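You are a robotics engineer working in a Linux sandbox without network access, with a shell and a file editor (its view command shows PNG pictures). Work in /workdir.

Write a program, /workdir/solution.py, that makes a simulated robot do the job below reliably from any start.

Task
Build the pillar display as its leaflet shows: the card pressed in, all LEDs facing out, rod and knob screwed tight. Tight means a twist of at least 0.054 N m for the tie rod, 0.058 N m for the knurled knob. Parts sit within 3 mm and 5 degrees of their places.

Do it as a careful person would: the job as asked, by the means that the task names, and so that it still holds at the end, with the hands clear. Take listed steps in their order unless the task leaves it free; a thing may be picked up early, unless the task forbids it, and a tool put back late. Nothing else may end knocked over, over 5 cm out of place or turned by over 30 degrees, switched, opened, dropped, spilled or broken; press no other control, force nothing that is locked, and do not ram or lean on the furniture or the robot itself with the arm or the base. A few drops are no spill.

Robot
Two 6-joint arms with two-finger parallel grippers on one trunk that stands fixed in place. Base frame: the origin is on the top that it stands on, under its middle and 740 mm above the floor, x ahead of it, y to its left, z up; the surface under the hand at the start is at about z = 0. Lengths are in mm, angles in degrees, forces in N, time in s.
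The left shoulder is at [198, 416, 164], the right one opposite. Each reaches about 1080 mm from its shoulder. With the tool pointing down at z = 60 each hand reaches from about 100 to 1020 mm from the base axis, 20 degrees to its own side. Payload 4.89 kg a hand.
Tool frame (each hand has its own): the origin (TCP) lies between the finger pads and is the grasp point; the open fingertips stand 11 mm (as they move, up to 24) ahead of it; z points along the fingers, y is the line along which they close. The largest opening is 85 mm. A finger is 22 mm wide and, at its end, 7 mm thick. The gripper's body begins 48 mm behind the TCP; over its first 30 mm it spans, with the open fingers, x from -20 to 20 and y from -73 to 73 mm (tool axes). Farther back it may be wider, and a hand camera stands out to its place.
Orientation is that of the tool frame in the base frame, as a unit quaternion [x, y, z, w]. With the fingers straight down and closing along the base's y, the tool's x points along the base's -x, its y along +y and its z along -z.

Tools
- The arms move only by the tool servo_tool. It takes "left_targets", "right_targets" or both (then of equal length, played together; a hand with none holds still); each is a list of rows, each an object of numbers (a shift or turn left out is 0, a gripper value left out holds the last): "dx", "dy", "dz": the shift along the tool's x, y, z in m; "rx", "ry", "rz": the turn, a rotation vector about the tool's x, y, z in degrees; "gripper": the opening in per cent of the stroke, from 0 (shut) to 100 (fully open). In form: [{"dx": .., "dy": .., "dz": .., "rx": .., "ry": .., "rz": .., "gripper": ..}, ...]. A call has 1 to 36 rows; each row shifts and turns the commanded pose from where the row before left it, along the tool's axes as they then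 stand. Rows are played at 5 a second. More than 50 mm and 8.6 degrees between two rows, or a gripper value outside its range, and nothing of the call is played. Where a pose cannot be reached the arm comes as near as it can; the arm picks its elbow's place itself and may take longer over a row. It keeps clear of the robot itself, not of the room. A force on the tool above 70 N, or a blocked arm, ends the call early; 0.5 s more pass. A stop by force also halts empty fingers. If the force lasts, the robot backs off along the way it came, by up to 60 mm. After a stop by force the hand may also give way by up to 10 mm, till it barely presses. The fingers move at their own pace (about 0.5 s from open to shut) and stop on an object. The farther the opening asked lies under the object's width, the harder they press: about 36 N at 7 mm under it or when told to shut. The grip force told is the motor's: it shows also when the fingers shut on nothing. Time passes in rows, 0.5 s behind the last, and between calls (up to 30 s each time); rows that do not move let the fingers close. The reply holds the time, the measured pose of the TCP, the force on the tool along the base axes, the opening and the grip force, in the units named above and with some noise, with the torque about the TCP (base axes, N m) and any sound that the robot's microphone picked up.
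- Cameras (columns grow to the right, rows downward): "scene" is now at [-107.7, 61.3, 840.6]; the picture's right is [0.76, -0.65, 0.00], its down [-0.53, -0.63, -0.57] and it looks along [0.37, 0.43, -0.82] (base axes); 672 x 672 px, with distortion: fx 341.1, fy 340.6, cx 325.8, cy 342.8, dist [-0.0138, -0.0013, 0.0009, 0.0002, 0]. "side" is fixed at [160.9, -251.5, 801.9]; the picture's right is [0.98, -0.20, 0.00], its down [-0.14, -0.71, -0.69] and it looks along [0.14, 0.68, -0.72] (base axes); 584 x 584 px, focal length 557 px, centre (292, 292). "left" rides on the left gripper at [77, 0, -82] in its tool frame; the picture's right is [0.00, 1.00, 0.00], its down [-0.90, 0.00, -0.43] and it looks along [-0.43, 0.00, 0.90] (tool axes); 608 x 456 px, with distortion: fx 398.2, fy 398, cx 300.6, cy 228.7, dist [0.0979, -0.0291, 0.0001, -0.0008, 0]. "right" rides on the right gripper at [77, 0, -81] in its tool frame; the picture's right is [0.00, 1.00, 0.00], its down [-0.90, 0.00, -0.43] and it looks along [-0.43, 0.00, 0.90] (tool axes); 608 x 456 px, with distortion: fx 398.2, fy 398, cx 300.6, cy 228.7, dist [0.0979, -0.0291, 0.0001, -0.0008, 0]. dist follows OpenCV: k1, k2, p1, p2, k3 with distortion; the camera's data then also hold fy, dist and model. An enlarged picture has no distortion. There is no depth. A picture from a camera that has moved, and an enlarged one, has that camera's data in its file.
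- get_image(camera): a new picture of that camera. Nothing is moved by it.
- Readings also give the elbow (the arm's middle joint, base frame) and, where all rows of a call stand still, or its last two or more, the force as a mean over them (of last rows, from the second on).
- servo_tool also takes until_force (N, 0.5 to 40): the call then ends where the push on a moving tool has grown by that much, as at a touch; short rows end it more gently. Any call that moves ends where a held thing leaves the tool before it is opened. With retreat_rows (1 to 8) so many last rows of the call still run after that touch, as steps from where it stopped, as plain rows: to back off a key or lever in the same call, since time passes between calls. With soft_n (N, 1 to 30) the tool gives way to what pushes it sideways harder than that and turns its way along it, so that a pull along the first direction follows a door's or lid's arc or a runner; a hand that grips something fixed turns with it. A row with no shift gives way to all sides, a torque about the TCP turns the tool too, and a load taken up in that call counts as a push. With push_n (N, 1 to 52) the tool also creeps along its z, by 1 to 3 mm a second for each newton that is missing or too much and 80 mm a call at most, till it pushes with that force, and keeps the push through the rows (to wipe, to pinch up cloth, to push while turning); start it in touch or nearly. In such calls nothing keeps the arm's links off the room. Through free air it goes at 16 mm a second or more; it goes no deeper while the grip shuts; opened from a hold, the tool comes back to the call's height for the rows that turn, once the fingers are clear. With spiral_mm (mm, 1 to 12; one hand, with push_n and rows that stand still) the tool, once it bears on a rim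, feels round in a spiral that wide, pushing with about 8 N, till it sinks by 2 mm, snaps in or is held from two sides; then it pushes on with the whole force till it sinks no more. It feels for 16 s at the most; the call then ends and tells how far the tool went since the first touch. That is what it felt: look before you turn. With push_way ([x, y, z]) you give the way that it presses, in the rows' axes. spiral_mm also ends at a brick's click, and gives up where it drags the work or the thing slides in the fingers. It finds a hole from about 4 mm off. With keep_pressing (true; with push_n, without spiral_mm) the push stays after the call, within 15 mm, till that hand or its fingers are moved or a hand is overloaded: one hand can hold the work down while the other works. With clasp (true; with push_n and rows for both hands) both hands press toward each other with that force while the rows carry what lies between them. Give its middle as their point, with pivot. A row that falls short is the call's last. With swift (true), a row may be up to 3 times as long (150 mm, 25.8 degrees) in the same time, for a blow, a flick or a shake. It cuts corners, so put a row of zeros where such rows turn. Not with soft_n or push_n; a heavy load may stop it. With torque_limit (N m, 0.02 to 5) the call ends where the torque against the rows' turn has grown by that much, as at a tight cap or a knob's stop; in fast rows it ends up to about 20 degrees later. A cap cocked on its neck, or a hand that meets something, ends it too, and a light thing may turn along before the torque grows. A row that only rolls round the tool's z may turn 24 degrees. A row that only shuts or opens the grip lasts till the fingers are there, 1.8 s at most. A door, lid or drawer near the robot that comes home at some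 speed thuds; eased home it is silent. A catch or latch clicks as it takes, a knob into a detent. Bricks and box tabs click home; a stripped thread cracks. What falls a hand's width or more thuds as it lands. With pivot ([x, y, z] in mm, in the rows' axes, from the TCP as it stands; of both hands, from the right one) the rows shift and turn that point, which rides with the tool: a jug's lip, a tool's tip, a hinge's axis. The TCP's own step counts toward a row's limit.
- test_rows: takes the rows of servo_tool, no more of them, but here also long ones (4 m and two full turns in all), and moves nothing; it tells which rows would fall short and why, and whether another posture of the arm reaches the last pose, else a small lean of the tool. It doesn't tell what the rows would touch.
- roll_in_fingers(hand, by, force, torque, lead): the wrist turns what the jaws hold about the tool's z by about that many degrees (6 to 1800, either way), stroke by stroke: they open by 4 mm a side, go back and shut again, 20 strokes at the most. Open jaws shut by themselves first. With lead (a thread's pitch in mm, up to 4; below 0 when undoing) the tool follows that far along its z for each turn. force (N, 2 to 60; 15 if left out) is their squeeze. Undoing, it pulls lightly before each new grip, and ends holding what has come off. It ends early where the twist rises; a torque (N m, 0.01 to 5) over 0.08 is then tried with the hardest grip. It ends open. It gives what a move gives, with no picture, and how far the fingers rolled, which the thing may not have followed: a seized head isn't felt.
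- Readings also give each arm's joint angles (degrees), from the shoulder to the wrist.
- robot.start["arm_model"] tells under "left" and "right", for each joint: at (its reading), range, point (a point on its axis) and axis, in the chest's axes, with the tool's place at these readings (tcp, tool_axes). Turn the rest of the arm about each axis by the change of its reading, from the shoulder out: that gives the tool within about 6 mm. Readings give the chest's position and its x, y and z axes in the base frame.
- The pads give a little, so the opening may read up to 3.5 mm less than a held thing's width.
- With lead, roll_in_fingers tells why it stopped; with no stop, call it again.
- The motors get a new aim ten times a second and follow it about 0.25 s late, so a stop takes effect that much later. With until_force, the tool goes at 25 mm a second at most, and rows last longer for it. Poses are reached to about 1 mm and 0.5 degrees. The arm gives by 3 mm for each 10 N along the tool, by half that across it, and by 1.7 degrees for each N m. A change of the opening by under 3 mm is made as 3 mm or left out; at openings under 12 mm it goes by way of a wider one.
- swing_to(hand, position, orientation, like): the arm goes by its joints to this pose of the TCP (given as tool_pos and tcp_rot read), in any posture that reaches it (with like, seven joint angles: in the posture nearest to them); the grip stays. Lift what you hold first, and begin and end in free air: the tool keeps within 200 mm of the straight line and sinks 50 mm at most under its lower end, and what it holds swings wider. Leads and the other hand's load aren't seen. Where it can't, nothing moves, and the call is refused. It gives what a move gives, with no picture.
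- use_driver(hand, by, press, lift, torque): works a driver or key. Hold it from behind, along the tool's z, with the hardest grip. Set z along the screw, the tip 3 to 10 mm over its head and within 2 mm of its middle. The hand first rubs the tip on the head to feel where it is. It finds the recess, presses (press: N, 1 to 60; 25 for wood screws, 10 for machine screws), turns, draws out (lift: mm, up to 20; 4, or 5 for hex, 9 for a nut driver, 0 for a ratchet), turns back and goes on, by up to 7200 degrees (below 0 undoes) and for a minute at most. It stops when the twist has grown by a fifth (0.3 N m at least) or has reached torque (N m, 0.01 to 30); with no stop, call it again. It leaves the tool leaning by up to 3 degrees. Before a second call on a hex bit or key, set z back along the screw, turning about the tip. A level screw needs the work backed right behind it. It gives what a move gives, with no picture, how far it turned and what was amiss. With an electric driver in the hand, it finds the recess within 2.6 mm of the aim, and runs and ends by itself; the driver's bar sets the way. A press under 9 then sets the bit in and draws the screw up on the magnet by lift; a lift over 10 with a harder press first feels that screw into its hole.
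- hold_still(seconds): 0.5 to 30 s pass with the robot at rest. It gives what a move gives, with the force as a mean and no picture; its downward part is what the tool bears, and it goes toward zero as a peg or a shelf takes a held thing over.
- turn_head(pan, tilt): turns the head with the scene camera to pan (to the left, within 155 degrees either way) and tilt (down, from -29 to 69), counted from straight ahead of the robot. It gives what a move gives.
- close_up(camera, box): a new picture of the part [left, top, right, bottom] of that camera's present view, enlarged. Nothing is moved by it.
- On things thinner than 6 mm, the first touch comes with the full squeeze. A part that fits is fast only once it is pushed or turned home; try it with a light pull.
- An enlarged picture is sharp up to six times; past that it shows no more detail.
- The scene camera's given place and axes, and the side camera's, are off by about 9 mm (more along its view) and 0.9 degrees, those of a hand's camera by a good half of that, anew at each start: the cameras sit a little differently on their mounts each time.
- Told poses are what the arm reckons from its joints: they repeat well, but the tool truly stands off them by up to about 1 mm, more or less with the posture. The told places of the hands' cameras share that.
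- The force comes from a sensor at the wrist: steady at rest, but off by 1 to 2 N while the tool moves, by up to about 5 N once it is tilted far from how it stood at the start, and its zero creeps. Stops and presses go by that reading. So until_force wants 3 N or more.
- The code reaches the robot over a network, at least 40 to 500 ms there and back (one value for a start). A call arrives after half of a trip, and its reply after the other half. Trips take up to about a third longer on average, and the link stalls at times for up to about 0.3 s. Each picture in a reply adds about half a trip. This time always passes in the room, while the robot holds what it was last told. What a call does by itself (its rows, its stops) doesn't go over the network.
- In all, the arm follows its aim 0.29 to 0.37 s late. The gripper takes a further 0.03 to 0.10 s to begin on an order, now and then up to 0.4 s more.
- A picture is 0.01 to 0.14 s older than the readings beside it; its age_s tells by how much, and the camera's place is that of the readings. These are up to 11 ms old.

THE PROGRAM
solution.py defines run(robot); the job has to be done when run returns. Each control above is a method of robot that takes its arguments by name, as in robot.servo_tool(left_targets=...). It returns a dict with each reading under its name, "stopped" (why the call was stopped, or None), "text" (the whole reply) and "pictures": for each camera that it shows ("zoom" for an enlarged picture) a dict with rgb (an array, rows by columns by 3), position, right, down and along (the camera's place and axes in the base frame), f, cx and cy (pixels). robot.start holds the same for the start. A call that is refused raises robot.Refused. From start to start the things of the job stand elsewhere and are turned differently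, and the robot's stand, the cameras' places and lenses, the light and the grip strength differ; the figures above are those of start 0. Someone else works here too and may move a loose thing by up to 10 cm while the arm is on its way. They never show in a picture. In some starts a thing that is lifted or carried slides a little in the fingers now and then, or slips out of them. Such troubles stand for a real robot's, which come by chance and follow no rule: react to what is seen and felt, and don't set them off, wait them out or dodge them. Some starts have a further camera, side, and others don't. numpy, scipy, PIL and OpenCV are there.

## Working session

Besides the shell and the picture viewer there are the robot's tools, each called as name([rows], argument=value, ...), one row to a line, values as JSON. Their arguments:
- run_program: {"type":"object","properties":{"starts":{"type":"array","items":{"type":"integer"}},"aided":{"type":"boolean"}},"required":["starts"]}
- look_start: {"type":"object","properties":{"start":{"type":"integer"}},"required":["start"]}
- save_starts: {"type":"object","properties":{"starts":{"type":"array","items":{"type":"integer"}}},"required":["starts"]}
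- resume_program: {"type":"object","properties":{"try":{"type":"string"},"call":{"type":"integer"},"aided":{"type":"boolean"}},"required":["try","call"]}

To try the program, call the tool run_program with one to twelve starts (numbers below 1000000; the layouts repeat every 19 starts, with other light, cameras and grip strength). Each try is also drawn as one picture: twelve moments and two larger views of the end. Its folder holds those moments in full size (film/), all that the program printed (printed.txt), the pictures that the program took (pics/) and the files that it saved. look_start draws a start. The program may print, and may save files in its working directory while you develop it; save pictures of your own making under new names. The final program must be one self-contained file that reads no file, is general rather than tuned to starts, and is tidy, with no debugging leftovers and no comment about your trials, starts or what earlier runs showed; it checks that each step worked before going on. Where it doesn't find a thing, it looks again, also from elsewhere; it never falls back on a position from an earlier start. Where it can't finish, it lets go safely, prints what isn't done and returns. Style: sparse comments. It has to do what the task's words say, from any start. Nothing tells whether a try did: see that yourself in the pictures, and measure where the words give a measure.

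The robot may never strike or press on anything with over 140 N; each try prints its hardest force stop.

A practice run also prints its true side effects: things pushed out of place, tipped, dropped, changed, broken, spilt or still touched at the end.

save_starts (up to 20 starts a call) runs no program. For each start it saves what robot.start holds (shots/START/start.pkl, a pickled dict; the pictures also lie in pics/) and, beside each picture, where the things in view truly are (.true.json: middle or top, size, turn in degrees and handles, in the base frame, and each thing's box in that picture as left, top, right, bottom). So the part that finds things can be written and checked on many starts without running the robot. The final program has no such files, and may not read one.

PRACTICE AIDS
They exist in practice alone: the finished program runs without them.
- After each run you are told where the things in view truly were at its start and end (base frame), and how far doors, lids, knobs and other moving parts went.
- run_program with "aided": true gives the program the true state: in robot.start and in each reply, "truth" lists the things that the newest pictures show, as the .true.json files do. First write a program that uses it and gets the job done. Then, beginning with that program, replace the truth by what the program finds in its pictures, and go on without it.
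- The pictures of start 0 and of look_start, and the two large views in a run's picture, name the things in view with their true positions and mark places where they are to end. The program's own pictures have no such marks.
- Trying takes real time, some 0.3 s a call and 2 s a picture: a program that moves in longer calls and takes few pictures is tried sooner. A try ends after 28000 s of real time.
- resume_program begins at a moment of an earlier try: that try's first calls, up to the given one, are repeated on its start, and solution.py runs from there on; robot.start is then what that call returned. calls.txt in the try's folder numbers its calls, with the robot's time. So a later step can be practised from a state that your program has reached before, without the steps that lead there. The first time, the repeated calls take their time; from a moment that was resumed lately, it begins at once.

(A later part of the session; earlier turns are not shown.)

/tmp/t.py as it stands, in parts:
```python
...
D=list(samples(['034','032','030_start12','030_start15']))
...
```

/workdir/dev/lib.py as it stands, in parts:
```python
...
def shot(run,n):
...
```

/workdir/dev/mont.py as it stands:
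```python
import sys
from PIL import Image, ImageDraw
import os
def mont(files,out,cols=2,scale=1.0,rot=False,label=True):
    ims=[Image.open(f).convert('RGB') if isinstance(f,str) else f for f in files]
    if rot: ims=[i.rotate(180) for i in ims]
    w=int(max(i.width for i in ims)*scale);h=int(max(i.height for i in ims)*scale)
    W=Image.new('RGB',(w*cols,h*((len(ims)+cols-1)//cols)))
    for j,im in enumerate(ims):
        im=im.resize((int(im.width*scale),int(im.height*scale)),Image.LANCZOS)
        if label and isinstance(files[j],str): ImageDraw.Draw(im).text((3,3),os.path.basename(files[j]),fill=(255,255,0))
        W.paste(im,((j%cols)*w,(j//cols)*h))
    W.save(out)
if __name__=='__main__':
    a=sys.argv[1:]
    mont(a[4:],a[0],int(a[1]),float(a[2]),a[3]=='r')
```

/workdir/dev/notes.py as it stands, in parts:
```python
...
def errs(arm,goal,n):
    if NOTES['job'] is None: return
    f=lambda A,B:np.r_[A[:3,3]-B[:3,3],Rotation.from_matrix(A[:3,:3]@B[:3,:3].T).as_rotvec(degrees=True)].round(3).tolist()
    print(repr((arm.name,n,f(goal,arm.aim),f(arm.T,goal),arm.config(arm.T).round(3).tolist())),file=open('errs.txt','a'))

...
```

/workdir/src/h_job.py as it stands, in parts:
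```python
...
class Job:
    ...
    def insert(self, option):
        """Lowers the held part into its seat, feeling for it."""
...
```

```bash
cd /workdir && cat src/h_job.py; cat dev/notes.py; cat dev/hand2.py; cat dev/hand_test.py; cat dev/lib.py
```

```text
# ---------------------------------------------------------------- the job

TIGHT = 0.08  # N m
NAMES = {'card': 'card', 'rod': 'tie rod', 'post': 'corner post', 'module': 'LED module', 'cap': 'cap', 'knob': 'knob'}


class Slid(Trouble):
    """The held part has slid so far that it has to be taken anew."""


def hops(kind):
    """Offsets to try in turn when a part does not go in."""
    if kind == 'module':
        return [(x, y) for y in (0, 2.5, -2.5) for x in (0, 1.6, -1.6, 3.2, -3.2)]
    rings = [(r * math.cos(a), r * math.sin(a)) for r, n in ((1.8, 6), (3.6, 10))
             for a in np.arange(n) * 2 * math.pi / n]
    return [(0, 0)] + rings


class Job:
    def __init__(self, robot):
        self.rig = Rig(robot)
        self.world = self.rig.world
        self.planner = Planner(self.world)
        self.sight = Sight(self.rig, self.planner)
        self.base, self.rack = self.sight.kit['base'], self.sight.kit['rack']
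        self.todo = list(ORDER)
        self.rack_moved = np.zeros(2)

    def clearance(self, part, grasp):
        """How far the hand rises along a part to have its fingers well over it."""
        return part.shape.height - apply(grasp.G, (0, 0, PAD))[2] + 40

    def seize(self, option):
        """Looks at a part and shuts the fingers on it."""
        part, arm, grasp = option.part, option.arm, option.grasp
        over = shift(z=self.clearance(part, grasp)) @ grasp.G
        self.sight.calibrate(arm)
        self.rig.grip(arm, 85)
        self.sight.look([arm], part.parent or part, part.T @ grasp.G)
        self.rig.grip(arm, grasp.width + SPARE)
        self.rig.travel(arm, part.T @ over)
        self.sight.pinpoint(arm, part)
        self.rig.move(arm, [part.T @ over, part.T @ shift(z=-24) @ over], 15)
        blocked = self.rig.feel(arm, part.T @ grasp.G)
        if not blocked:
            self.rig.grip(arm, 0)
        note('seize', part.kind, blocked, arm.opening, untwist(inv(arm.T) @ part.T @ grasp.G), self.rig.force(arm))  # DBG
        if blocked or abs(arm.opening - grasp.width) > 2.5:
            self.rig.grip(arm, grasp.width + SPARE)
            self.rig.move(arm, part.T @ over, 15)
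            raise Trouble(f'the fingers missed the {part.kind}')

    def take(self, option):
        part, arm, grasp = option.part, option.arm, option.grasp
        self.seize(option)
        if part.parent is self.rack and len(self.world.on(self.rack)) == 1 and norm(self.rack_moved) > 20:
            self.slide(option, self.rack, -self.rack_moved)
        pad, depth = shift(z=PAD), stroke_of(part, part.parent)
        off = untwist(inv(arm.T @ pad) @ part.T @ grasp.G @ pad) * (1, 0, 1, 0, 1, 0)
        lifted = part.T @ shift(z=depth + HOVER) @ grasp.G
        part.home = part.parent, part.local
        part.attach(arm, arm.T @ pad @ twist(off) @ inv(grasp.G @ pad))
        arm.held, part.gripped = part, arm.opening
        self.rig.move(arm, lifted, 10)

    def slide(self, option, thing, offset):
        """Drags a thing by what is in the fingers, easing its weight so that it does not jam."""
        arm, before = option.arm, option.arm.T
        start = raised(arm.aim, 3)
        self.rig.move(arm, start, pressing=True)
        self.rig.feel(arm, shift(*offset * (1 + 3 / norm(offset))) @ start, 35)
        self.rig.move(arm, shift(*(arm.T - before)[:2, 3]) @ before)
        moved = (arm.T - before)[:2, 3]
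        note('slide', thing.kind, offset, moved)  # DBG
        thing.local = shift(*moved) @ thing.local
        if thing is self.rack:
            self.rack_moved = self.rack_moved + moved

    def let_go(self, option):
        arm = option.arm
        self.rig.grip(arm, option.grasp.width + LOOSE)
        self.rig.move(arm, raised(arm.aim, self.clearance(option.part, option.grasp)), 15)

    def make_room(self):
        """Slides the rack and the base away from a shoulder where they stand too near it."""
        for _ in range(3):
            offsets = self.planner.make_room(self.base, self.rack, self.todo)
            note('room', *offsets)  # DBG
            if not np.any(offsets):
                return
            for thing, offset in zip((self.rack, self.base), offsets):
                option = self.planner.drag(thing, offset) if offset.any() else None
                if option:
                    self.seize(option)
                    self.slide(option, thing, offset)
                    self.let_go(option)
                    self.sight.look([option.arm], thing, option.arm.T)

    def prepare(self):
        main = min(self.world.arms, key=lambda arm: norm(arm.foot - self.base.T[:3, 3]))
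        self.sight.calibrate(main)
        for kind in ('rack', 'holder'):
            self.sight.look(self.world.arms, self.sight.kit[kind])
        self.sight.fence()
        self.make_room()

    def choose(self, kind):
        option = self.planner.next_move(kind, self.base)
        if option is None and kind in self.sight.kit:
            part = self.sight.kit[kind]
            option = self.planner.relay(part, self.base, self.sight.free_spots(part))
        if option is None:
            self.make_room()
            raise Trouble(f'no arm can bring the {kind} to the base')
        note('choose', kind, option.arm.name, f'{option.cost:.1f}', np.round(option.seat[:3, 3]))  # DBG
        return option

    def height(self, option):
        """How far the part is above its seat."""
        return option.part.T[2, 3] - option.target[2, 3]

    def check_grasp(self, option):
        self.sight.in_hand(option.arm)
        slid = (inv(option.part.local) - option.grasp.G)[2, 3]
        if option.parent is self.base and slid > (7 if option.part.shape.height < 100 else 14):
            raise Slid(f'the {option.part.kind} slid {slid:.0f} mm in the fingers')

    def aim(self, option):
        """Measures the seat and the held part from beside the seat, then goes over it."""
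        part, arm = option.part, option.arm

        def over(height):
            return raised(option.target @ inv(part.local), option.stroke + HOVER + height)
        x, y = over(0)[:3, 0] * (1, 1, 0), over(0)[:3, 1]
        poses = [((abs(a) + abs(b) + h) / 30, shift(*(a * x / norm(x) + b * y)) @ over(h))
                 for a in (0, -40) for b in (22, -22, 50, -50) for h in (5, 35)]
        self.sight.look([arm], option.parent, over(0), poses)
        self.check_grasp(option)
        self.rig.travel(arm, over(0))

    def insert(self, option):
        """Lowers the held part into its seat, feeling for it."""
        part, arm = option.part, option.arm
        height = option.stroke + 2
        for hop in hops(part.kind):
            goal = option.target @ shift(*hop) @ inv(part.local)
            self.rig.feel(arm, raised(goal, height + 3))
            note('over', part.kind, hop, untwist(inv(option.target @ shift(*hop)) @ part.T))  # DBG
            touched = self.rig.feel(arm, raised(goal, -6), 6, 3.5, 8)
            note('touch', part.kind, touched, untwist(inv(option.target) @ part.T), self.rig.force(arm))  # DBG
            if not touched:
                break
            height = self.height(option)
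            if self.holds(option):
                return
            self.rig.move(arm, raised(arm.aim, 3))
        self.rig.move(arm, raised(arm.aim, option.stroke + HOVER - self.height(option)), 10)
        raise Trouble(f'the {part.kind} does not go in')

    def holds(self, option):
        """Finishes what the first touch began, and tells whether the part may be let go."""
        kind, height = option.part.kind, self.height(option)
        if option.parent is self.base and kind == 'card':
            return self.press_card(option)
        if option.parent is self.base and kind in ('rod', 'knob'):
            return self.start_thread(option)
        return height < 4

    def press_card(self, option):
        """Presses until the slot snaps; hard only if the card is down in the slot's mouth."""
        arm = option.arm
        for force in (15, 25, 38) if self.height(option) < 5.5 else (15,):
            self.rig.move(arm, raised(arm.aim, -force * 0.3 - 7), 2, until_force=force)
            note('card', force, f'{self.height(option):.1f}', self.rig.reply.get('heard'), self.rig.force(arm))  # DBG
            if 'heard' in self.rig.reply or self.height(option) < 1.5 and self.resists(arm, arm.aim):
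                self.rig.feel(arm, raised(arm.aim, -8), 10, 2)
                note('card', f'{self.height(option):.1f}', self.rig.force(arm))  # DBG
                return True
        return False

    def resists(self, arm, T):
        """Whether the held part resists a light pull from the tool pose T."""
        self.rig.move(arm, T, pressing=True)
        rest = self.rig.force(arm)[2]
        self.rig.move(arm, raised(T, 2), pressing=True)
        note('pull', rest, rest - self.rig.force(arm)[2])  # DBG
        return rest - self.rig.force(arm)[2] > 1.5

    def start_thread(self, option):
        """Gives the part half a turn and tries with a light pull whether the thread has taken."""
        arm, axis, start = option.arm, option.target, raised(option.arm.aim, -1)
        poses = [axis @ turn(z=-a) @ inv(axis) @ start for a in range(0, 151, 15)]
        self.rig.move(arm, poses, pressing=True)
        note('turned', f'{self.height(option):.1f}', self.rig.force(arm))  # DBG
        taken = self.resists(arm, raised(poses[-1], 1))
        self.rig.move(arm, raised(poses[-1], 0.8) if taken else [raised(T, 3) for T in poses[::-1]])
        return taken

    def tighten(self, option):
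        """Turns a part whose thread has taken until the twist stops it twice running."""
        arm, stops, turned = option.arm, 0, 0.0
        self.rig.grip(arm, option.grasp.width + LOOSE)
        centre = apply(option.target @ option.grasp.G, (0, 0, option.stroke * -0.6))
        centred = np.r_[arm.config(shift(*centre) @ DOWN)[:5], arm.config(arm.T)[5]]
        self.rig.move(arm, curve(arm, [arm.config(arm.aim), centred]))
        while stops < 2 and turned < 4000:
            reply = self.rig.read(self.rig.robot.roll_in_fingers(hand=arm.name, by=900, lead=1.0, torque=TIGHT))
            arm.aim, rolled = arm.T, abs(float(reply.get('fingers rolled', 900)))
            note('roll', reply['stopped'], rolled, arm.T[:3, 3], reply.get('heard'), arm.config(arm.T)[5])  # DBG
            stops = 0 if not reply['stopped'] else stops + 1 if rolled < 45 else 1
            turned += max(rolled, 45)
        return stops == 2

    def place(self, option):
        part, arm = option.part, option.arm
        if option.parent is None:
            self.rig.travel(arm, raised(option.target @ inv(part.local), HOVER))
            self.rig.feel(arm, raised(option.target @ inv(part.local), -6), 4, 3, 8)
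        else:
            self.aim(option)
            self.insert(option)
        arm.held = None
        part.attach(option.parent, option.target)
        if option.parent is self.base and part.kind in ('rod', 'knob') and not self.tighten(option):
            print(f'The {NAMES[part.kind]} does not get tight.')
        self.let_go(option)
        if option.parent is self.base:
            self.todo.pop(0)
            self.sight.seated(arm, part)

    def deliver(self, option):
        """Places the held part; after a failure it tries afresh, and in the end puts the part back."""
        part, arm, grasp = option.part, option.arm, option.grasp
        for attempt in range(7):
            try:
                if attempt == 0:
                    self.check_grasp(option)
                return self.place(option)
            except Trouble as trouble:
                if arm.held is None or isinstance(trouble, Dropped):
                    raise
                print(f'Trying again: {trouble}.')
                note('trouble', trouble)  # DBG
                onward = attempt < 2 and option.parent is self.base and not isinstance(trouble, Slid)
            onward = onward and self.planner.seating(part, arm, grasp, *self.planner.open_seats(part, self.base))
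            option = onward or Option(0, part, arm, grasp, *part.home)
        raise Trouble(f'the {part.kind} cannot be set down')

    def step(self):
        option = self.choose(self.todo[0])
        try:
            self.take(option)
            self.deliver(option)
        except Dropped:
            part, arm = option.part, option.arm
            note('dropped', part.kind, part.T[:3, 3])  # DBG
            arm.held, (part.parent, part.local) = None, part.home
            self.rig.move(arm, raised(arm.aim, 40), 15)
            raise

    def loosen(self):
        """Opens fingers that were left shut."""
        for arm in self.world.arms:
            if arm.shut and arm.held is None:
                self.rig.grip(arm, arm.opening + LOOSE)

    def persist(self, action, attempts=6):
        for attempt in range(attempts):
            try:
                return action()
            except Trouble as trouble:
                if attempt == attempts - 1 or any(arm.held for arm in self.world.arms):
                    raise
                print(f'Trying again: {trouble}.')
                note('trouble', trouble)  # DBG
                self.loosen()

    def run(self):
        self.sight.survey()
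        self.persist(self.prepare)
        while self.todo:
            self.persist(self.step)


def run(robot):
    job = Job(robot)
    start_notes(job)  # DBG
    try:
        job.run()
        print('The pillar display is built.')
    except Trouble as trouble:
        print(f'Stopped: {trouble}. Not done:', ', '.join(NAMES[kind] for kind in job.todo))
import pickle,time,os
np.set_printoptions(precision=2,suppress=True,linewidth=200)
NOTES={'n':0,'job':None,'log':None}
def start_notes(job):
    NOTES['job']=job; NOTES['log']=open('log.txt','w'); NOTES['trace']=open('trace.txt','w'); NOTES['t0']=time.time(); os.makedirs('dbg',exist_ok=True)
def note(*a,match=None,view=None):
    job=NOTES['job']; a=list(a)
    if job is None: return
    if match is not None or view is not None:
        NOTES['n']+=1; name=f"dbg/{NOTES['n']:03d}_{a[0]}_{a[1]}"; v=view or match.view
        im=np.clip(v.rgb*1.5,0,255).astype(np.uint8)
        if match is not None:
            for p,f in zip(match.pixels(match.x),match.fits): cv2.circle(im,tuple((p*16).astype(int)),16,(255,255,0) if f else (255,0,255),-1,cv2.LINE_AA,4)
            a+=[f'n={len(match.points)} s={match.support():.2f}',match.x]
        a+=[f"#{NOTES['n']}"]
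        cv2.imwrite(name+'.jpg',im[...,::-1],[cv2.IMWRITE_JPEG_QUALITY,88])
        th=job.world.things
        pickle.dump(dict(rgb=v.rgb.astype(np.uint8),f=v.f,centre=v.centre,told=v.told,eye=None if v.arm is None else v.arm.eye,screens=v.screens,balls=v.balls,ends=job.sight.ends,
            things=[(t.kind,t.T,th.index(t.parent) if t.parent in th else ('arm' if t.parent else None)) for t in th],
            chosen=[] if match is None else [th.index(t) for t in match.things if t in th],frame=None if match is None else match.frame,truth=NOTES.get('truth'),extra=NOTES.get('extra')),open(name+'.pkl','wb'))
    print(f"{job.rig.reply['time_s']:.0f}",*a,file=NOTES['log'],flush=True)
def trace(rig,arm,rows,options):
    if NOTES['job'] is None: return
    r=rig.reply
    print(r['time_s'],arm.name[0],len(rows),options,arm.T[:3,3],arm.opening,r[arm.name+'_wrist_force'],(r['stopped'] or '')[:110],r.get('heard',''),{k:v for k,v in r.items() if k not in rig.robot.start and k not in ('heard','stopped','truth') and 'mean' not in k} or '',file=NOTES['trace'],flush=True)
def errs(arm,goal,n):
    if NOTES['job'] is None: return
    f=lambda A,B:np.r_[A[:3,3]-B[:3,3],Rotation.from_matrix(A[:3,:3]@B[:3,:3].T).as_rotvec(degrees=True)].round(3).tolist()
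    print(repr((arm.name,n,f(goal,arm.aim),f(arm.T,goal),arm.config(arm.T).round(3).tolist())),file=open('errs.txt','a'))

TRUE={'card':'player card','rod':'tie rod','post':'corner post','module':'narrow led module','cap':'pillar cap','knob':'knurled knob','base':'pillar base','holder':'post holder','rack':'module holder'}
class Spy:
    def __init__(self,robot): self.r=robot
    def __getattr__(self,k):
        f=getattr(self.r,k)
        if k!='close_up': return f
        def g(**a):
            r=f(**a); NOTES['truth']=r.get('truth'); return r
        return g
def truth(part):
    t=NOTES.get('truth')
    if not t: return ''
    if isinstance(t,dict): t=t.get('things',[])
    mid=apply(part.T,part.shape.bounds.mean(0))
    c=[(np.array(x['centre'])-mid,x) for x in t if x['name']==TRUE[part.kind]]
    if not c: return 'TRUE none'
    d,x=min(c,key=lambda e:norm(e[0]))
    return f"TRUE {np.round(d@part.T[:3,:3],1)} tilt {x.get('tilt')}"
import sys; sys.path.insert(0,'/workdir/dev')
from hand_test import *
import hand_test
P=dict(blur=2.0,w=0.0,ps=0.002,pw=0.006,p0=0.03,lat=1)
def in_hand(self,arm):
    part, across, before = arm.held, arm.T[:3, 1], arm.held.T
    view = self.rig.picture(arm, part.corners(), 30)
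    view.screens.pop()
    frame = arm.T @ shift(z=PAD)
    frame[:3, 0], frame[:3, 2] = np.cross(across, UP), UP
    frame[:3, 0]/=norm(frame[:3, 0]); frame[:3,1]=np.cross(UP,frame[:3,0])
    narrowed=arm.opening<part.gripped-0.8
    limit={'card':26,'rod':60 if narrowed else 28,'post':36,'module':32,'cap':12,'knob':12}[part.kind]
    found=[]
    for anchor in np.arange(1,limit,6.):
        if narrowed and anchor<limit/2-3: continue
        part.attach(arm,raised(before,-anchor))
        m=Match(view,[part],frame)
        if len(m.points)<5: continue
        if P['lat']: m.refine((0,1,0,0.7,0,1),(1.2,0.6))
        ac=np.abs(m.tangents[:,1])>0.7
        grid=np.array([(0,0,dz,0,w,0) for dz in np.arange(-3,3,0.5) for w in np.arange(-10,10.1,0.4)])+m.x
        uv=np.array([m.pixels(x) for x in grid]); s=view.strength(uv,m.normals(),P['blur'])
        sc=s[:,ac].sum(1)/(ac.sum()+3)+P['w']*s[:,~ac].mean(1)
        sl=anchor-grid[:,2]
        sc=sc-P['ps']*np.abs(sl)*(not narrowed)-P['pw']*np.abs(grid[:,4])+P['p0']*((np.abs(sl)<1.1)&(np.abs(grid[:,4])<0.7))
        k=sc.argmax(); x=grid[k]*(1,0,1,0,1,0)
        found.append((sc[k],frame@twist(x)@inv(frame)@part.T))
    sup,T=max(found,key=lambda f:f[0]); part.attach(arm,T)
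    return sup
Sight.in_hand=in_hand
D=list(samples(['034','032','030_start12','030_start15']))
def ev(show=False):
    S={}
    for run,n,dv,tr,tilt in D:
        if abs(dv[2]+tr[2])<1.5 and n%2: continue
        k,sup,e,t,dt=one(run,n,dv,tr,tilt); bad=np.abs(e).max()>2.6 or abs(t-tilt)>2.6
        S.setdefault(k+('S' if run<'034' else 'X'),[]).append(bad)
        if bad and show: print(run,n,k,f'slide {dv[2]+tr[2]:.0f} sup {sup:.2f} err',e,f'tilt {t:.1f}/{tilt}')
    print(P,{k:f'{sum(v)}/{len(v)}' for k,v in S.items()},flush=True)
if __name__=='__main__':
  for a in sys.argv[1:]:
    Q=dict(P); P.update(eval(f'dict({a})')); ev('show' in P); P.clear(); P.update(Q)
import sys,re; sys.path.insert(0,'/workdir/dev')
import lib
from lib import *
def samples(pats):
    for pat in pats:
      for d in sorted(glob.glob(f'/workdir/runs/{pat}*')):
        for l in open(d+'/log.txt'):
            w=l.split()
            if w[1]!='hand' or 'TRUE [' not in l: continue
            B=[np.array([float(x) for x in b.split()]) for b in re.findall(r'\[([^\]]*)\]',l)]
            yield d.split('/')[-1],int(w[-1][1:]),B[0],B[1],int(re.search(r'tilt (\d+)',l).group(1))
class R:
    def __init__(s,v): s.v=v
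    def picture(s,*a): s.v.screens=list(s.v.screens)+[None]; return s.v
def one(run,n,dv,tr,tilt,narrow=False):
    v,th,ch,d=shot(run+'/../'+run,n); part=ch[0]; arm=v.arm; arm.held=part
    mid=part.shape.bounds.mean(0); true=apply(part.T,mid+tr)
    part.attach(arm,part.T@inv(twist(dv))); part.gripped=10; arm.opening=8.5 if (run[-2:],n) in (('41',109),('41',111)) else 10
    x=d.get('extra')
    if x: part.gripped=x['gripped']; arm.opening=x['opening']
    part.first=part.local
    s=Sight.__new__(Sight); s.rig=R(v); t0=time.time(); sup=s.in_hand(arm)
    e=(true-apply(part.T,mid))@part.T[:3,:3]
    return part.kind,sup,e,math.degrees(math.acos(min(1,part.T[2,2]))),time.time()-t0
if __name__=='__main__':
    S={}
    for run,n,dv,tr,tilt in samples(sys.argv[1:]):
        k,sup,e,t,dt=one(run,n,dv,tr,tilt)
        S.setdefault(k,[]).append((sup,dt,np.abs(e).max()>2 or abs(t-tilt)>2.5))
        if np.abs(e).max()>2 or abs(t-tilt)>2.5: print(run,n,k,f'slide {dv[2]+tr[2]:.0f} sup {sup:.2f} err',e,f'tilt {t:.1f}/{tilt}')
    for k,v in S.items(): print(k,len(v),np.percentile(np.array(v)[:,0],[0,10,50]),np.mean(v,0)[1].round(2),'bad',np.sum(v,0)[2])
import sys,glob,pickle,time; sys.path.insert(0,'/workdir/dev')
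exec(compile(''.join(open(p).read() for p in sorted(glob.glob('/workdir/src/*.py'))),'src','exec'))
from PIL import Image
Spy=lambda r:r
note=trace=errs=truth=lambda *a,**k:None
from mont import mont
np.set_printoptions(precision=2,suppress=True,linewidth=170)
def view(d,eye=None):
    v=View.__new__(View); v.rgb=d['rgb'].astype(np.float32); v.f=d['f']; v.centre=d['centre']; v.told=d['told']; v.arm=None; v.screens=d.get('screens',[]); v.tag=d['tag']; v.d=d
    if d.get('tool') is not None:
        v.tool=d['tool']; v.arm=Arm('left',(60,420)); v.arm.eye=d.get('eye',np.eye(4)) if eye is None else eye
        if not v.screens: v.screens=[(v.tool,finger_boxes(85)+[[-2],[2]])]
    return v
def lines(v,E,img=None,col=(255,255,0),s=1,gain=1.3):
    im=cv2.resize(np.clip(v.rgb*gain,0,255).astype(np.uint8),None,fx=s,fy=s,interpolation=cv2.INTER_CUBIC) if img is None else img
    for a,b in np.clip((v.project(np.array(E,float).reshape(-1,3)).reshape(-1,2,2)+0.5)*s-0.5,-5000,5000):
        cv2.line(im,tuple((a*16).astype(int)),tuple((b*16).astype(int)),col,1,cv2.LINE_AA,4)
    return im
def old(name,h='left'):
    p=pickle.load(open(f'/workdir/runs/{name}.pkl','rb')); st=p.get('state')
    a=Arm(h,(60,420)); a.eye=twist(np.load('/workdir/dev/he4.npy')) if h=='left' else np.eye(4)
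    a.T=shift(*st[h+'_tool_pos']); a.T[:3,:3]=Rotation.from_quat(st[h+'_tcp_rot']).as_matrix(); a.opening=st[h+'_gripper_width']
    return View(p,a)
def draw(m,img=None,s=1,gain=1.5,T=None):
    v=m.view; im=cv2.resize(np.clip(v.rgb*gain,0,255).astype(np.uint8),None,fx=s,fy=s,interpolation=cv2.INTER_CUBIC) if img is None else img
    for p,f in zip((m.pixels(m.x)+0.5)*s-0.5,m.fits):
        cv2.circle(im,tuple((p*16).astype(int)),16,(255,255,0) if f else (255,0,255),-1,cv2.LINE_AA,4)
    return im
def shot(run,n):
    d=pickle.load(open(glob.glob(f'/workdir/runs/{run}*/dbg/{n:03d}_*.pkl')[0],'rb'))
    a=None
    if d['eye'] is not None: a=Arm('left',(60,420)); a.eye=d['eye']; a.T=d['told']@inv(MOUNT)
    v=View(d['rgb'],d['f'],d['centre'],d['told'],a,d['screens'],d['balls'])
    th=[Thing(k,T) for k,T,p in d['things']]
    for t,(k,T,p) in zip(th,d['things']):
        if p is not None: t.attach(a if p=='arm' else th[p],T)
    return v,th,[th[i] for i in d['chosen']],d
```

```bash
cd /workdir && python3 dev/hand2.py "w=0.7,blur=1.25,show=1"; cat dev/drops.py; cat dev/show.py; cat dev/chk.py; ls runs | tail -20
```

```text
034_start45 17 rod slide -32 sup 0.85 err [1.93 0.82 2.84] tilt 2.5/3
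034_start45 39 post slide -10 sup 0.89 err [-2.62 -0.2   2.22] tilt 3.9/0
034_start45 43 post slide -20 sup 0.84 err [2.73 0.01 4.64] tilt 0.5/0
034_start45 79 post slide -15 sup 1.00 err [ 0.4  -1.59  3.35] tilt 0.6/0
034_start45 99 module slide -17 sup 0.68 err [-0.04  1.29  4.43] tilt 6.6/9
034_start47 27 rod slide -35 sup 0.72 err [-4.69  7.46 -6.34] tilt 7.0/4
034_start47 34 post slide -24 sup 0.90 err [0.3  3.99 2.96] tilt 4.3/0
034_start47 38 post slide -15 sup 0.92 err [ 0.19 -1.09  3.35] tilt 0.6/0
034_start47 49 post slide -27 sup 0.86 err [-2.33 -0.01  3.92] tilt 3.9/0
034_start47 99 module slide -12 sup 0.71 err [-5.94 -0.04  0.99] tilt 3.6/11
034_start47 104 module slide -18 sup 0.74 err [ 2.56 -0.04 -3.3 ] tilt 1.0/0
034_start51 17 card slide -12 sup 0.72 err [-1.61 -1.5  -8.21] tilt 3.9/1
034_start51 24 rod slide -38 sup 0.89 err [4.84 3.05 0.26] tilt 2.9/3
034_start51 39 post slide -25 sup 0.75 err [ 2.12  0.25 -3.38] tilt 1.6/0
034_start51 50 post slide -17 sup 0.66 err [ 2.02  4.38 -1.49] tilt 2.1/1
034_start51 67 module slide -20 sup 0.71 err [ 2.79 -0.83 -1.84] tilt 0.9/0
034_start51 111 module slide -22 sup 0.72 err [-6.86 -1.41 -5.3 ] tilt 8.1/1
034_start52 39 rod slide -40 sup 0.66 err [  8.17   2.35 -10.46] tilt 6.3/9
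034_start52 46 post slide -23 sup 0.85 err [0.26 0.4  7.97] tilt 2.6/0
034_start52 67 post slide -28 sup 0.96 err [ 1.14 -0.47  2.95] tilt 2.0/1
034_start52 85 module slide -22 sup 0.67 err [4.18 0.16 4.5 ] tilt 5.6/0
032_start41 31 card slide -8 sup 0.90 err [1.69 0.11 0.56] tilt 6.3/2
032_start41 109 module slide -26 sup 0.52 err [ 4.36 -2.38  3.26] tilt 0.4/7
032_start41 111 module slide -27 sup 0.42 err [ 6.28 -4.76  3.64] tilt 2.2/9
032_start43 24 card slide -1 sup 0.86 err [ 1.85 -0.54  7.92] tilt 6.5/1
032_start43 102 knob slide -0 sup 0.64 err [0.8  0.5  0.36] tilt 3.1/0
030_start15 83 module slide -2 sup 1.04 err [4.97 0.89 2.56] tilt 5.7/1
{'blur': 1.25, 'w': 0.7, 'ps': 0.002, 'pw': 0.006, 'p0': 0.03, 'lat': 1, 'show': 1} {'cardX': '1/6', 'rodX': '4/5', 'postX': '10/35', 'moduleX': '6/24', 'capX': '0/7', 'moduleS': '3/27', 'cardS': '2/22', 'rodS': '0/9', 'postS': '0/28', 'capS': '0/6', 'knobS': '1/5'}
import copy
def where(part):
    t=NOTES.get('truth') or []
    if isinstance(t,dict): t=t.get('things',[])
    return [x for x in t if x['name']==TRUE[part.kind]]
def run(robot):
    job=Job(robot); start_notes(job); rig,sight,world=job.rig,job.sight,job.world
    rng=np.random.default_rng(int(abs(robot.start['right_tool_pos'][1])*10))
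    sight.survey(); job.persist(job.prepare)
    for kind in ('card','rod','post','post','module','module','post','module','cap'):
        for n in range(3):
            try:
                o=job.choose(kind); part,arm=o.part,o.arm; G=o.grasp.G
                s=rng.uniform(0.3,1)*{'card':20,'rod':45,'post':29,'module':25,'cap':8,'knob':8}[kind]; w=rng.uniform(-7,7)*(kind in('card','module','post','rod'))
                o.grasp=copy.copy(o.grasp); o.grasp.G=shift(z=s)@G@shift(z=PAD)@turn(y=w)@shift(z=-PAD)
                if kind=='rod' and s>26: o.grasp.width=6
                if kind=='card' and s>17: o.grasp.width=3.5
                home=part.T
                job.take(o); true=part.local; part.local=inv(G); part.gripped={'rod':12,'card':7,'post':15,'module':13}.get(kind,arm.opening)
                NOTES['extra']=dict(true=arm.T@true,before=part.T,opening=arm.opening,gripped=part.gripped)
                sight.in_hand(arm); part.local=true; NOTES['extra']=None
                h=rng.choice([0,40,80,130]); side=rng.uniform(-1,1,2)*(60 if n==2 else 1.5)
                rig.move(arm,[raised(arm.aim,h if n<2 else 130),shift(*side,h if n<2 else 130)@arm.aim],20)
                arm.held=None; fell=part.T
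                rig.servo(arm,[{'gripper':(arm.opening+3)/0.852},{},{},{},{},{},{},{}]); arm.shut=False
                part.parent,part.local=part.home
                rig.grip(arm,85)
                world.things.remove(part)
                used=[]
                for k,(dx,dy) in enumerate(((0,0),(90,0),(-45,80),(-45,-80))):
                    cams=[(c+norm((T@MOUNT)[:2,3]-fell[:2,3]-(1.8*dx,1.8*dy))/20,T) for c,T in sight.around([*fell[:2,3],20],(400,460))]
                    with suppress(NoWay):
                        a=sight.vantage([arm],[],cams); v=rig.picture(a)
                        NOTES['extra']=dict(kind=kind,fell=fell,home=home,k=k)
                        c=[x for x in where(part) if all(norm(np.array(x['centre'])-apply(t.T,t.shape.bounds.mean(0)))>9 for t in world.things if t.kind==kind)]
                        mid=apply(home,part.shape.bounds.mean(0))
                        back=any(norm(np.array(x['centre'])-mid)<14 and x.get('tilt',0)<14 for x in c)
                        note('drop',kind,k,'h',round(fell[2,3]),'back' if back else [(np.round(np.array(x['centre'])-(*mid[:2],0)),x.get('tilt')) for x in c],view=v)
                        if back: break
                NOTES['extra']=None
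                if not back: break
                world.things.append(part)
            except Trouble as t:
                note('trouble',t)
                for a in world.arms:
                    if a.held: p=a.held; a.held=None; p.parent,p.local=p.home
                job.loosen()
    print(NOTES['truth'][:3])
import sys,glob; sys.path.insert(0,'/workdir/dev')
from mont import mont
run=sys.argv[1]; fs=[glob.glob(f'/workdir/runs/{run}*/dbg/{int(n):03d}_*.jpg')[0] for n in sys.argv[2:]]
mont(fs,'/tmp/a.png',min(len(fs),3 if len(fs)>4 else 2),1.0 if len(fs)<=4 else 0.85)
import sys,glob,re
for d in sorted(glob.glob(f'/workdir/runs/{sys.argv[1]}*')):
    print('==',d.split('/')[-1])
    L=open(d+'/log.txt').read().splitlines()
    for l in L:
        w=l.split(); k=w[1]; nums=lambda s:[float(x) for x in re.findall(r'-?\d+\.?\d*',s)]
        B=re.findall(r'\[([^\]]*)\]',l); s=re.search(r' s=([\d.]+)',l); s=float(s.group(1)) if s else 1
        T=re.search(r'TRUE \[([^\]]*)\] tilt (\d+)',l); bad=T and (max(map(abs,nums(T.group(1))))>2.0 or int(T.group(2))>3)
        show= k in('trouble','dropped','room','lost','found','slide') and not (k=='room' and '[0. 0.] [0. 0.]' in l) or k=='roll' and re.search(r'for (\d+)',l) and 0 \
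          or k=='survey' and min(nums(l)[-5:])<0.86 or k=='eye' and float(w[-1])>0.3 or k=='look' and s<0.6 or k in('seated','pin') and (s<0.45 or bad) \
          or k=='hand' and (bad or abs(nums(B[0])[2])>1.5) or k=='over' and '(0, 0)' not in l or k=='card' and w[2] in ('25','38') or k=='leaflet' and 'None' in l \
          or k=='choose' and 'right' in l or k=='pull' and float(w[-1])<3
        if show: print(re.sub(r' +',' ',l)[:150].replace('the twist at the wrist rose to the torque asked for','twist'))
    print('rolls',[int(float(re.search(r'([\d.]+) \[',l).group(1))) for l in L if ' roll ' in l],'locates',sum(' locate ' in l for l in L),'end',L[-1][:40])
029_start0
029_start12
029_start15
029_start9
030_start0
030_start12
030_start15
030_start9
031_start0
032_start38
032_start39
032_start40
032_start41
032_start42
032_start43
033_start4
034_start45
034_start47
034_start51
034_start52
```

```bash
cd /workdir && cat dev/mont.py; python3 - <<'E'
import sys,glob; sys.path.insert(0,'dev')
from mont import mont
L=[('034_start45',43),('034_start47',34),('034_start51',39),('034_start47',99),('034_start51',111),('032_start41',109),('032_start43',24),('034_start51',17),('034_start51',24)]
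mont([glob.glob(f'runs/{r}/dbg/{n:03d}_*.jpg')[0] for r,n in L],'/tmp/a.png',3,0.85)
E
```

```text
import sys
from PIL import Image, ImageDraw
import os
def mont(files,out,cols=2,scale=1.0,rot=False,label=True):
    ims=[Image.open(f).convert('RGB') if isinstance(f,str) else f for f in files]
    if rot: ims=[i.rotate(180) for i in ims]
    w=int(max(i.width for i in ims)*scale);h=int(max(i.height for i in ims)*scale)
    W=Image.new('RGB',(w*cols,h*((len(ims)+cols-1)//cols)))
    for j,im in enumerate(ims):
        im=im.resize((int(im.width*scale),int(im.height*scale)),Image.LANCZOS)
        if label and isinstance(files[j],str): ImageDraw.Draw(im).text((3,3),os.path.basename(files[j]),fill=(255,255,0))
        W.paste(im,((j%cols)*w,(j//cols)*h))
    W.save(out)
if __name__=='__main__':
    a=sys.argv[1:]
    mont(a[4:],a[0],int(a[1]),float(a[2]),a[3]=='r')
```

View /tmp/a.png

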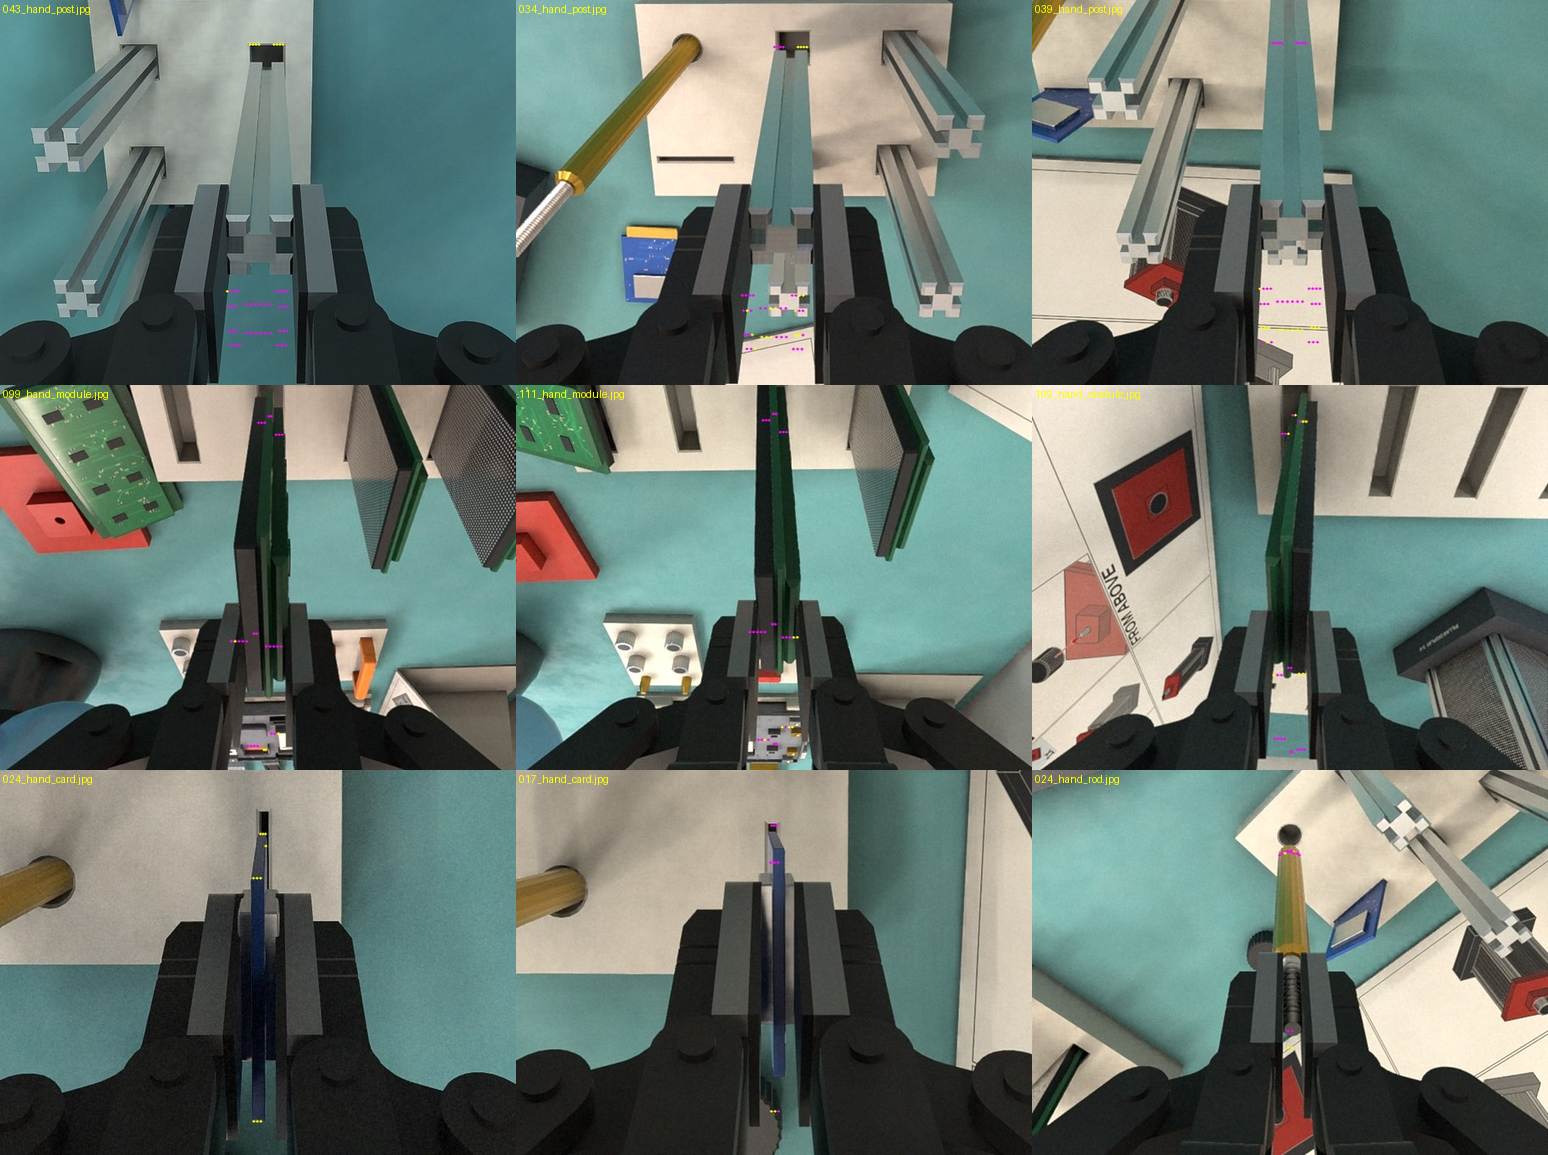

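```bash
cd /workdir && cat dev/slips.py; python3 dev/slips.py 2>&1 | tail -40; grep -n "trouble" runs/034*/log.txt | cut -c1-150; grep -h "out of reach" runs/034*/trace.txt | cut -c1-420
```

```text
import glob,re,sys
for d in sorted(glob.glob('runs/0*'),key=lambda s:(s[5:8],s)):
    if len(sys.argv)>1 and d[5:8]<sys.argv[1]: continue
    try: L=open(d+'/log.txt').read().split('\n')
    except: continue
    ev=[];k=0;takes=0
    for l in L:
        w=l.split()
        if len(w)<3: continue
        if w[1]=='seize': k=0;takes+=1
        if w[1]=='hand':
            k+=1
            m=re.search(r'\[([^\]]*)\]',l); v=[float(x) for x in m.group(1).split()]
            t=re.search(r'TRUE \[([^\]]*)\]',l); tz=float(t.group(1).split()[2]) if t else 0
            if abs(v[2]+tz)>1.5: ev.append(f'{w[0]}s {w[2]} slide{k} {v[2]+tz:.0f}')
        if w[1]=='dropped': ev.append(f'{w[0]}s {w[2]} DROP{k+1}')
    print(d[5:],takes,'; '.join(ev))
026_start9 6 
027_start8 13 732s knob slide1 -2
027_start9 1 
029_start0 3 
029_start12 2 
029_start15 6 
029_start9 2 
030_start0 2 
030_start12 13 619s module slide2 -3
030_start15 15 566s module DROP1; 730s module slide2 -2
030_start9 14 200s rod DROP1; 229s rod slide2 -2; 527s post slide2 -5; 747s module slide2 -7; 795s cap DROP1
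032_start38 13 
032_start39 2 240s rod DROP2
032_start40 12 
032_start41 13 265s card slide1 -8; 268s card slide2 2; 346s card slide5 -6; 972s module slide1 -26; 978s module slide2 -27; 987s module DROP3
032_start42 0 
032_start43 14 520s post slide1 -21; 831s cap DROP2
034_start45 19 120s card slide1 -12; 166s rod slide1 -32; 210s post slide1 -12; 234s post slide1 -10; 254s post slide1 -15; 296s post slide1 -10; 324s post slide1 -20; 352s post slide1 -22; 398s module slide1 -16; 425s module slide1 -14; 469s module slide1 -25; 514s post slide1 -13; 538s post slide1 -15; 563s post slide1 -21; 604s module slide1 -21; 638s module slide1 -17; 682s cap slide1 -3; 706s cap slide1 -8; 731s cap slide1 -6
034_start47 21 207s card slide1 -15; 252s rod slide1 -35; 293s post slide1 -24; 318s post slide1 -15; 344s post slide1 -9; 386s post slide1 -27; 412s post slide1 -27; 436s post slide1 -22; 483s module slide1 -24; 532s module slide1 -14; 584s post slide1 -11; 610s post slide1 -24; 636s post slide1 -10; 683s module slide1 -12; 712s module slide1 -18; 743s module slide1 -13
034_start51 21 170s card slide1 -12; 215s rod slide1 -38; 256s post slide1 -19; 281s post slide1 -10; 305s post slide1 -25; 350s post slide1 -16; 374s post slide1 -17; 399s post slide1 -20; 444s module slide1 -10; 472s module slide1 -20; 501s module slide1 -14; 565s module slide1 -24; 614s post slide1 -18; 638s post slide1 -28; 662s post slide1 -14; 709s module slide1 -11; 738s module slide1 -22; 768s module slide1 -16; 825s cap slide1 -4; 854s cap slide1 -6; 884s cap slide1 -6
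034_start52 21 206s card slide1 -9; 236s card slide1 -13; 264s card slide1 -8; 310s rod slide1 -15; 349s rod slide1 -40; 392s post slide1 -23; 422s post slide1 -12; 450s post slide1 -26; 497s post slide1 -12; 533s post slide1 -28; 584s module slide1 -8; 611s module slide1 -15; 637s module slide1 -22; 685s module slide1 -19; 712s module slide1 -12; 740s module slide1 -10; 790s post slide1 -20; 816s post slide1 -15; 840s post slide1 -9; 881s module slide1 -24; 931s cap slide1 -4
runs/034_start45/log.txt:35:185 trouble the rod is not where it was seen
runs/034_start45/log.txt:39:193 trouble the rod is not where it was seen
runs/034_start45/log.txt:51:236 trouble the right arm fell short
runs/034_start45/log.txt:141:623 trouble the module is not where it was seen
runs/034_start47/log.txt:27:163 trouble the fingers missed the card
runs/034_start47/log.txt:32:185 trouble the fingers missed the card
runs/034_start47/log.txt:114:554 trouble the module is not where it was seen
runs/034_start47/log.txt:119:564 trouble the module is not where it was seen
runs/034_start47/log.txt:170:796 trouble the fingers missed the cap
runs/034_start47/log.txt:175:811 trouble the fingers missed the cap
runs/034_start47/log.txt:180:829 trouble the fingers missed the cap
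runs/034_start51/log.txt:112:545 trouble the left arm fell short
runs/034_start51/log.txt:114:551 trouble the left arm fell short
runs/034_start52/log.txt:55:328 trouble the rod stands otherwise than it was thought to
runs/034_start52/log.txt:95:516 trouble the post stands otherwise than it was thought to
235.8 r 10 {} [289.4 220.2 271.8] 14.8 [0.1, -0.3, -0.2]   {'right hand out of reach, approached as far as the arm can': 'row 4 (row 4: the arm would meet the other arm; short by 7.0 mm and 0.0 degrees)', "right joints allow a turn about the tool's z of": [120.0, 0.0]}
```

```bash
cd /workdir && sed -n 105,118p runs/034_start51/log.txt | cut -c1-170; awk '$1>530 && $1<556' runs/034_start51/trace.txt | cut -c1-260; python3 - <<'E'
import ast
for l in open('/workdir/runs/034_start51/errs.txt'):
    a=ast.literal_eval(l)
    if max(map(abs,a[3][:3]))>2.5: print(a)
E
```

```text
520 drop module 1 h 190 [(array([ 24., -18.,  88.]), 0)] #74
525 drop module 2 h 190 [(array([ 24., -18.,  88.]), 0)] #75
530 drop module 3 h 190 [(array([ 24., -18.,  88.]), 0)] #76
530 choose module left 1.7 [  0. -38.  34.]
538 look rack n=85 s=0.92 [-0.34  0.03  0.    0.    0.   -0.09] #77
543 pin module 0.68 [-0.71  1.12  0.06  0.26  0.19 -0.69] TRUE [ 3.  -2.1 -0. ] tilt 0 n=175 s=0.66 [-0.63  1.01  0.06  0.26  0.19 -0.69] #78
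543 pin module -0.61 [  0.32   1.16   0.06   0.23  -0.5  179.36] TRUE [-2.   2.1 -0. ] tilt 0 n=176 s=0.61 [-0.38 -1.03  0.06 -0.32 -0.15 -0.64] #79
545 trouble the left arm fell short
545 choose module left 1.7 [  0. -38.  34.]
551 trouble the left arm fell short
551 choose module left 1.7 [  0. -38.  34.]
553 look rack n=85 s=0.84 [-0.09 -0.2   0.08  0.    0.   -0.01] #80
557 pin module 0.80 [ 0.06 -0.11  0.2   0.03  0.13  0.02] TRUE [ 2.9 -1.8 -0.3] tilt 0 n=162 s=0.59 [ 0.12 -0.12  0.2   0.03  0.13  0.02] #81
557 pin module -0.62 [  -0.47   -0.03    0.26    0.13    0.16 -179.93] TRUE [-3.7  1.8 -0.4] tilt 0 n=163 s=0.57 [ 0.5   0.07  0.26 -0.1   0.08  0.07] #82
530.5 l 21 {} [ 282.8 -163.5  306.4] 85.3 [0.4, 1.3, 0.0]   {"left joints allow a turn about the tool's z of": [290.0, -50.0]}
537.8 l 30 {} [385.2 -67.6 257.6] 85.3 [0.9, 1.3, 0.5]   {"left joints allow a turn about the tool's z of": [130.0, -220.0]}
539.6 l 1 {} [385.3 -67.6 257.7] 31.6 [0.8, 1.2, 0.7]   {"left joints allow a turn about the tool's z of": [130.0, -220.0]}
542.6 l 11 {} [358.8 -59.7 175.9] 31.6 [0.3, 0.4, 0.6]   {"left joints allow a turn about the tool's z of": [120.0, -220.0]}
544.9 l 5 {} [360.8 -60.  164.2] 32.1 [1.7, 2.3, 28.7]   {"left joints allow a turn about the tool's z of": [120.0, -220.0]}
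547.4 l 1 {} [360.6 -60.1 164.2] 84.8 [0.7, 0.2, -0.2]   {"left joints allow a turn about the tool's z of": [120.0, -220.0]}
550.6 l 11 {} [382.8 -67.9 244.2] 84.8 [0.5, 0.1, -0.6]   {"left joints allow a turn about the tool's z of": [130.0, -210.0]}
552.6 l 5 {} [384.5 -67.5 257.2] 84.8 [0.3, 1.1, 0.4]   {"left joints allow a turn about the tool's z of": [130.0, -220.0]}
554.5 l 1 {} [384.5 -67.6 257.2] 31.3 [0.4, 1.1, 0.2]   {"left joints allow a turn about the tool's z of": [130.0, -220.0]}
('left', 5, [0.424, 0.129, -24.136, 0.231, -0.271, -0.645], [1.832, -0.182, 12.955, -0.604, 0.671, -0.113], [-0.638, 473.195, 388.579, -0.237, -0.305, -0.872])
('left', 11, [24.429, -7.191, 92.889, 29.999, -0.066, -1.401], [-2.429, -0.709, -12.889, 0.679, -0.566, -0.04], [-0.802, 599.821, 483.417, 0.102, 0.112, -0.763])
```

```bash
cd /workdir && grep -h " drop " runs/034*/log.txt | awk '$4==3 || /back/' | awk '{c[$3" "(/back/?"back":"stray")]++} END{for(k in c)print k,c[k]}' | sort; python3 - <<'E'
import sys,glob,re; sys.path.insert(0,'dev')
from lib import *
fs=[]
for d in sorted(glob.glob('runs/034*')):
    for l in open(d+'/log.txt'):
        w=l.split()
        if w[1]=='drop' and w[3]=='3':
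            n=int(w[-1][1:]); v,th,ch,D=shot(d[5:],n)
            t=D['truth']; t=t.get('things',[]) if isinstance(t,dict) else t
            print(d[-2:],n,re.sub(r'\s+','',' '.join(w[2:-1]).replace('array','')))
print([x for x in t if x['name']=='narrow led module'][:1])
E
```

```text
cap back 4
cap stray 3
card back 2
card stray 4
module back 13
module stray 11
post back 22
post stray 12
rod back 2
rod stray 3
45 14 card3h140[(([-0.,5.,41.]),24)]
45 36 post3h190[(([45.,58.,71.]),0)]
45 51 post3h190[(([32.,113.,71.]),0),(([46.,31.,99.]),0)]
45 64 module3h190[(([1.,-19.,57.]),68)]
45 72 module3h140[(([-53.,-26.,57.]),68),(([3.,-62.,30.]),114)]
45 87 post3h190[(([-17.,43.,71.]),0),(([-3.,-39.,99.]),0),(([3.,14.,99.]),0)]
45 103 module3h190[(([-107.,-35.,57.]),68),(([-51.,-71.,30.]),113),(([-50.,55.,30.]),107)]
45 118 cap3h162[(([-25.,-71.,20.]),7)]
47 24 card3h191[(([75.,-61.,4.]),90)]
47 31 rod3h100[(([12.,-20.,87.]),19)]
47 46 post3h188[(([-47.,27.,71.]),0)]
47 61 post3h190[(([47.,-13.,99.]),0),(([-61.,-25.,71.]),0)]
47 69 module3h190[(([-59.,-38.,18.]),92)]
47 95 post3h190[(([1.,57.,99.]),0),(([-107.,45.,71.]),0),(([8.,-31.,99.]),0)]
47 113 module3h191[(([-117.,-37.,19.]),78),(([-116.,21.,29.]),101)]
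51 21 card3h140[(([1.,-7.,41.]),24)]
51 28 rod3h140[(([20.,-10.,87.]),17)]
51 43 post3h190[(([-13.,108.,8.]),90)]
51 58 post3h190[(([-14.,163.,8.]),90),(([58.,-23.,67.]),64)]
51 76 module3h190[(([24.,-18.,88.]),0)]
51 87 module3h190[(([-103.,-10.,26.]),110),(([50.,93.,23.]),105)]
51 102 post3h190[(([-77.,106.,8.]),90),(([-6.,-79.,67.]),64),(([-14.,31.,71.]),0)]
51 120 module3h189[(([-157.,-11.,26.]),110),(([-4.,96.,22.]),105),(([-36.,-2.,88.]),0)]
51 135 cap3h162[(([-26.,-50.,13.]),0)]
52 30 card3h190[(([-14.,-11.,32.]),90)]
52 43 rod3h190[(([-88.,52.,39.]),62)]
52 58 post3h189[(([56.,-36.,99.]),0)]
52 71 post3h190[(([44.,17.,99.]),0),(([22.,25.,99.]),0)]
52 89 module3h190[(([-117.,30.,7.]),90)]
52 107 module3h189[(([-166.,7.,7.]),90),(([65.,-134.,14.]),90)]
52 122 post3h189[(([-5.,-50.,99.]),0),(([-27.,-41.,99.]),0),(([-61.,128.,8.]),90)]
52 130 module3h60[(([-214.,-16.,7.]),90),(([19.,-156.,14.]),90),(([36.,-143.,22.]),104)]
52 137 cap3h162[(([24.,14.,27.]),14)]
[{'name': 'narrow led module', 'centre': [14.0, -115.0, 7.0], 'size': [67.0, 13.0, 120.0], 'yaw': -155.0, 'tilt': 90, 'foot_top_z': [0.0, 13.0]}]
```

```bash
cd /workdir && python3 - <<'E'
import sys,glob; sys.path.insert(0,'dev')
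from mont import mont
L=[('034_start45',n) for n in (33,34,35,36)]+[('034_start51',n) for n in (40,41,42,43)]+[('034_start47',n) for n in (66,67,68,69)]+[('034_start52',n) for n in (27,28,29,30)]
mont([glob.glob(f'runs/{r}/dbg/{n:03d}_*.jpg')[0] for r,n in L],'/tmp/a.png',4,0.66)
E
```

```text
(no output)
```

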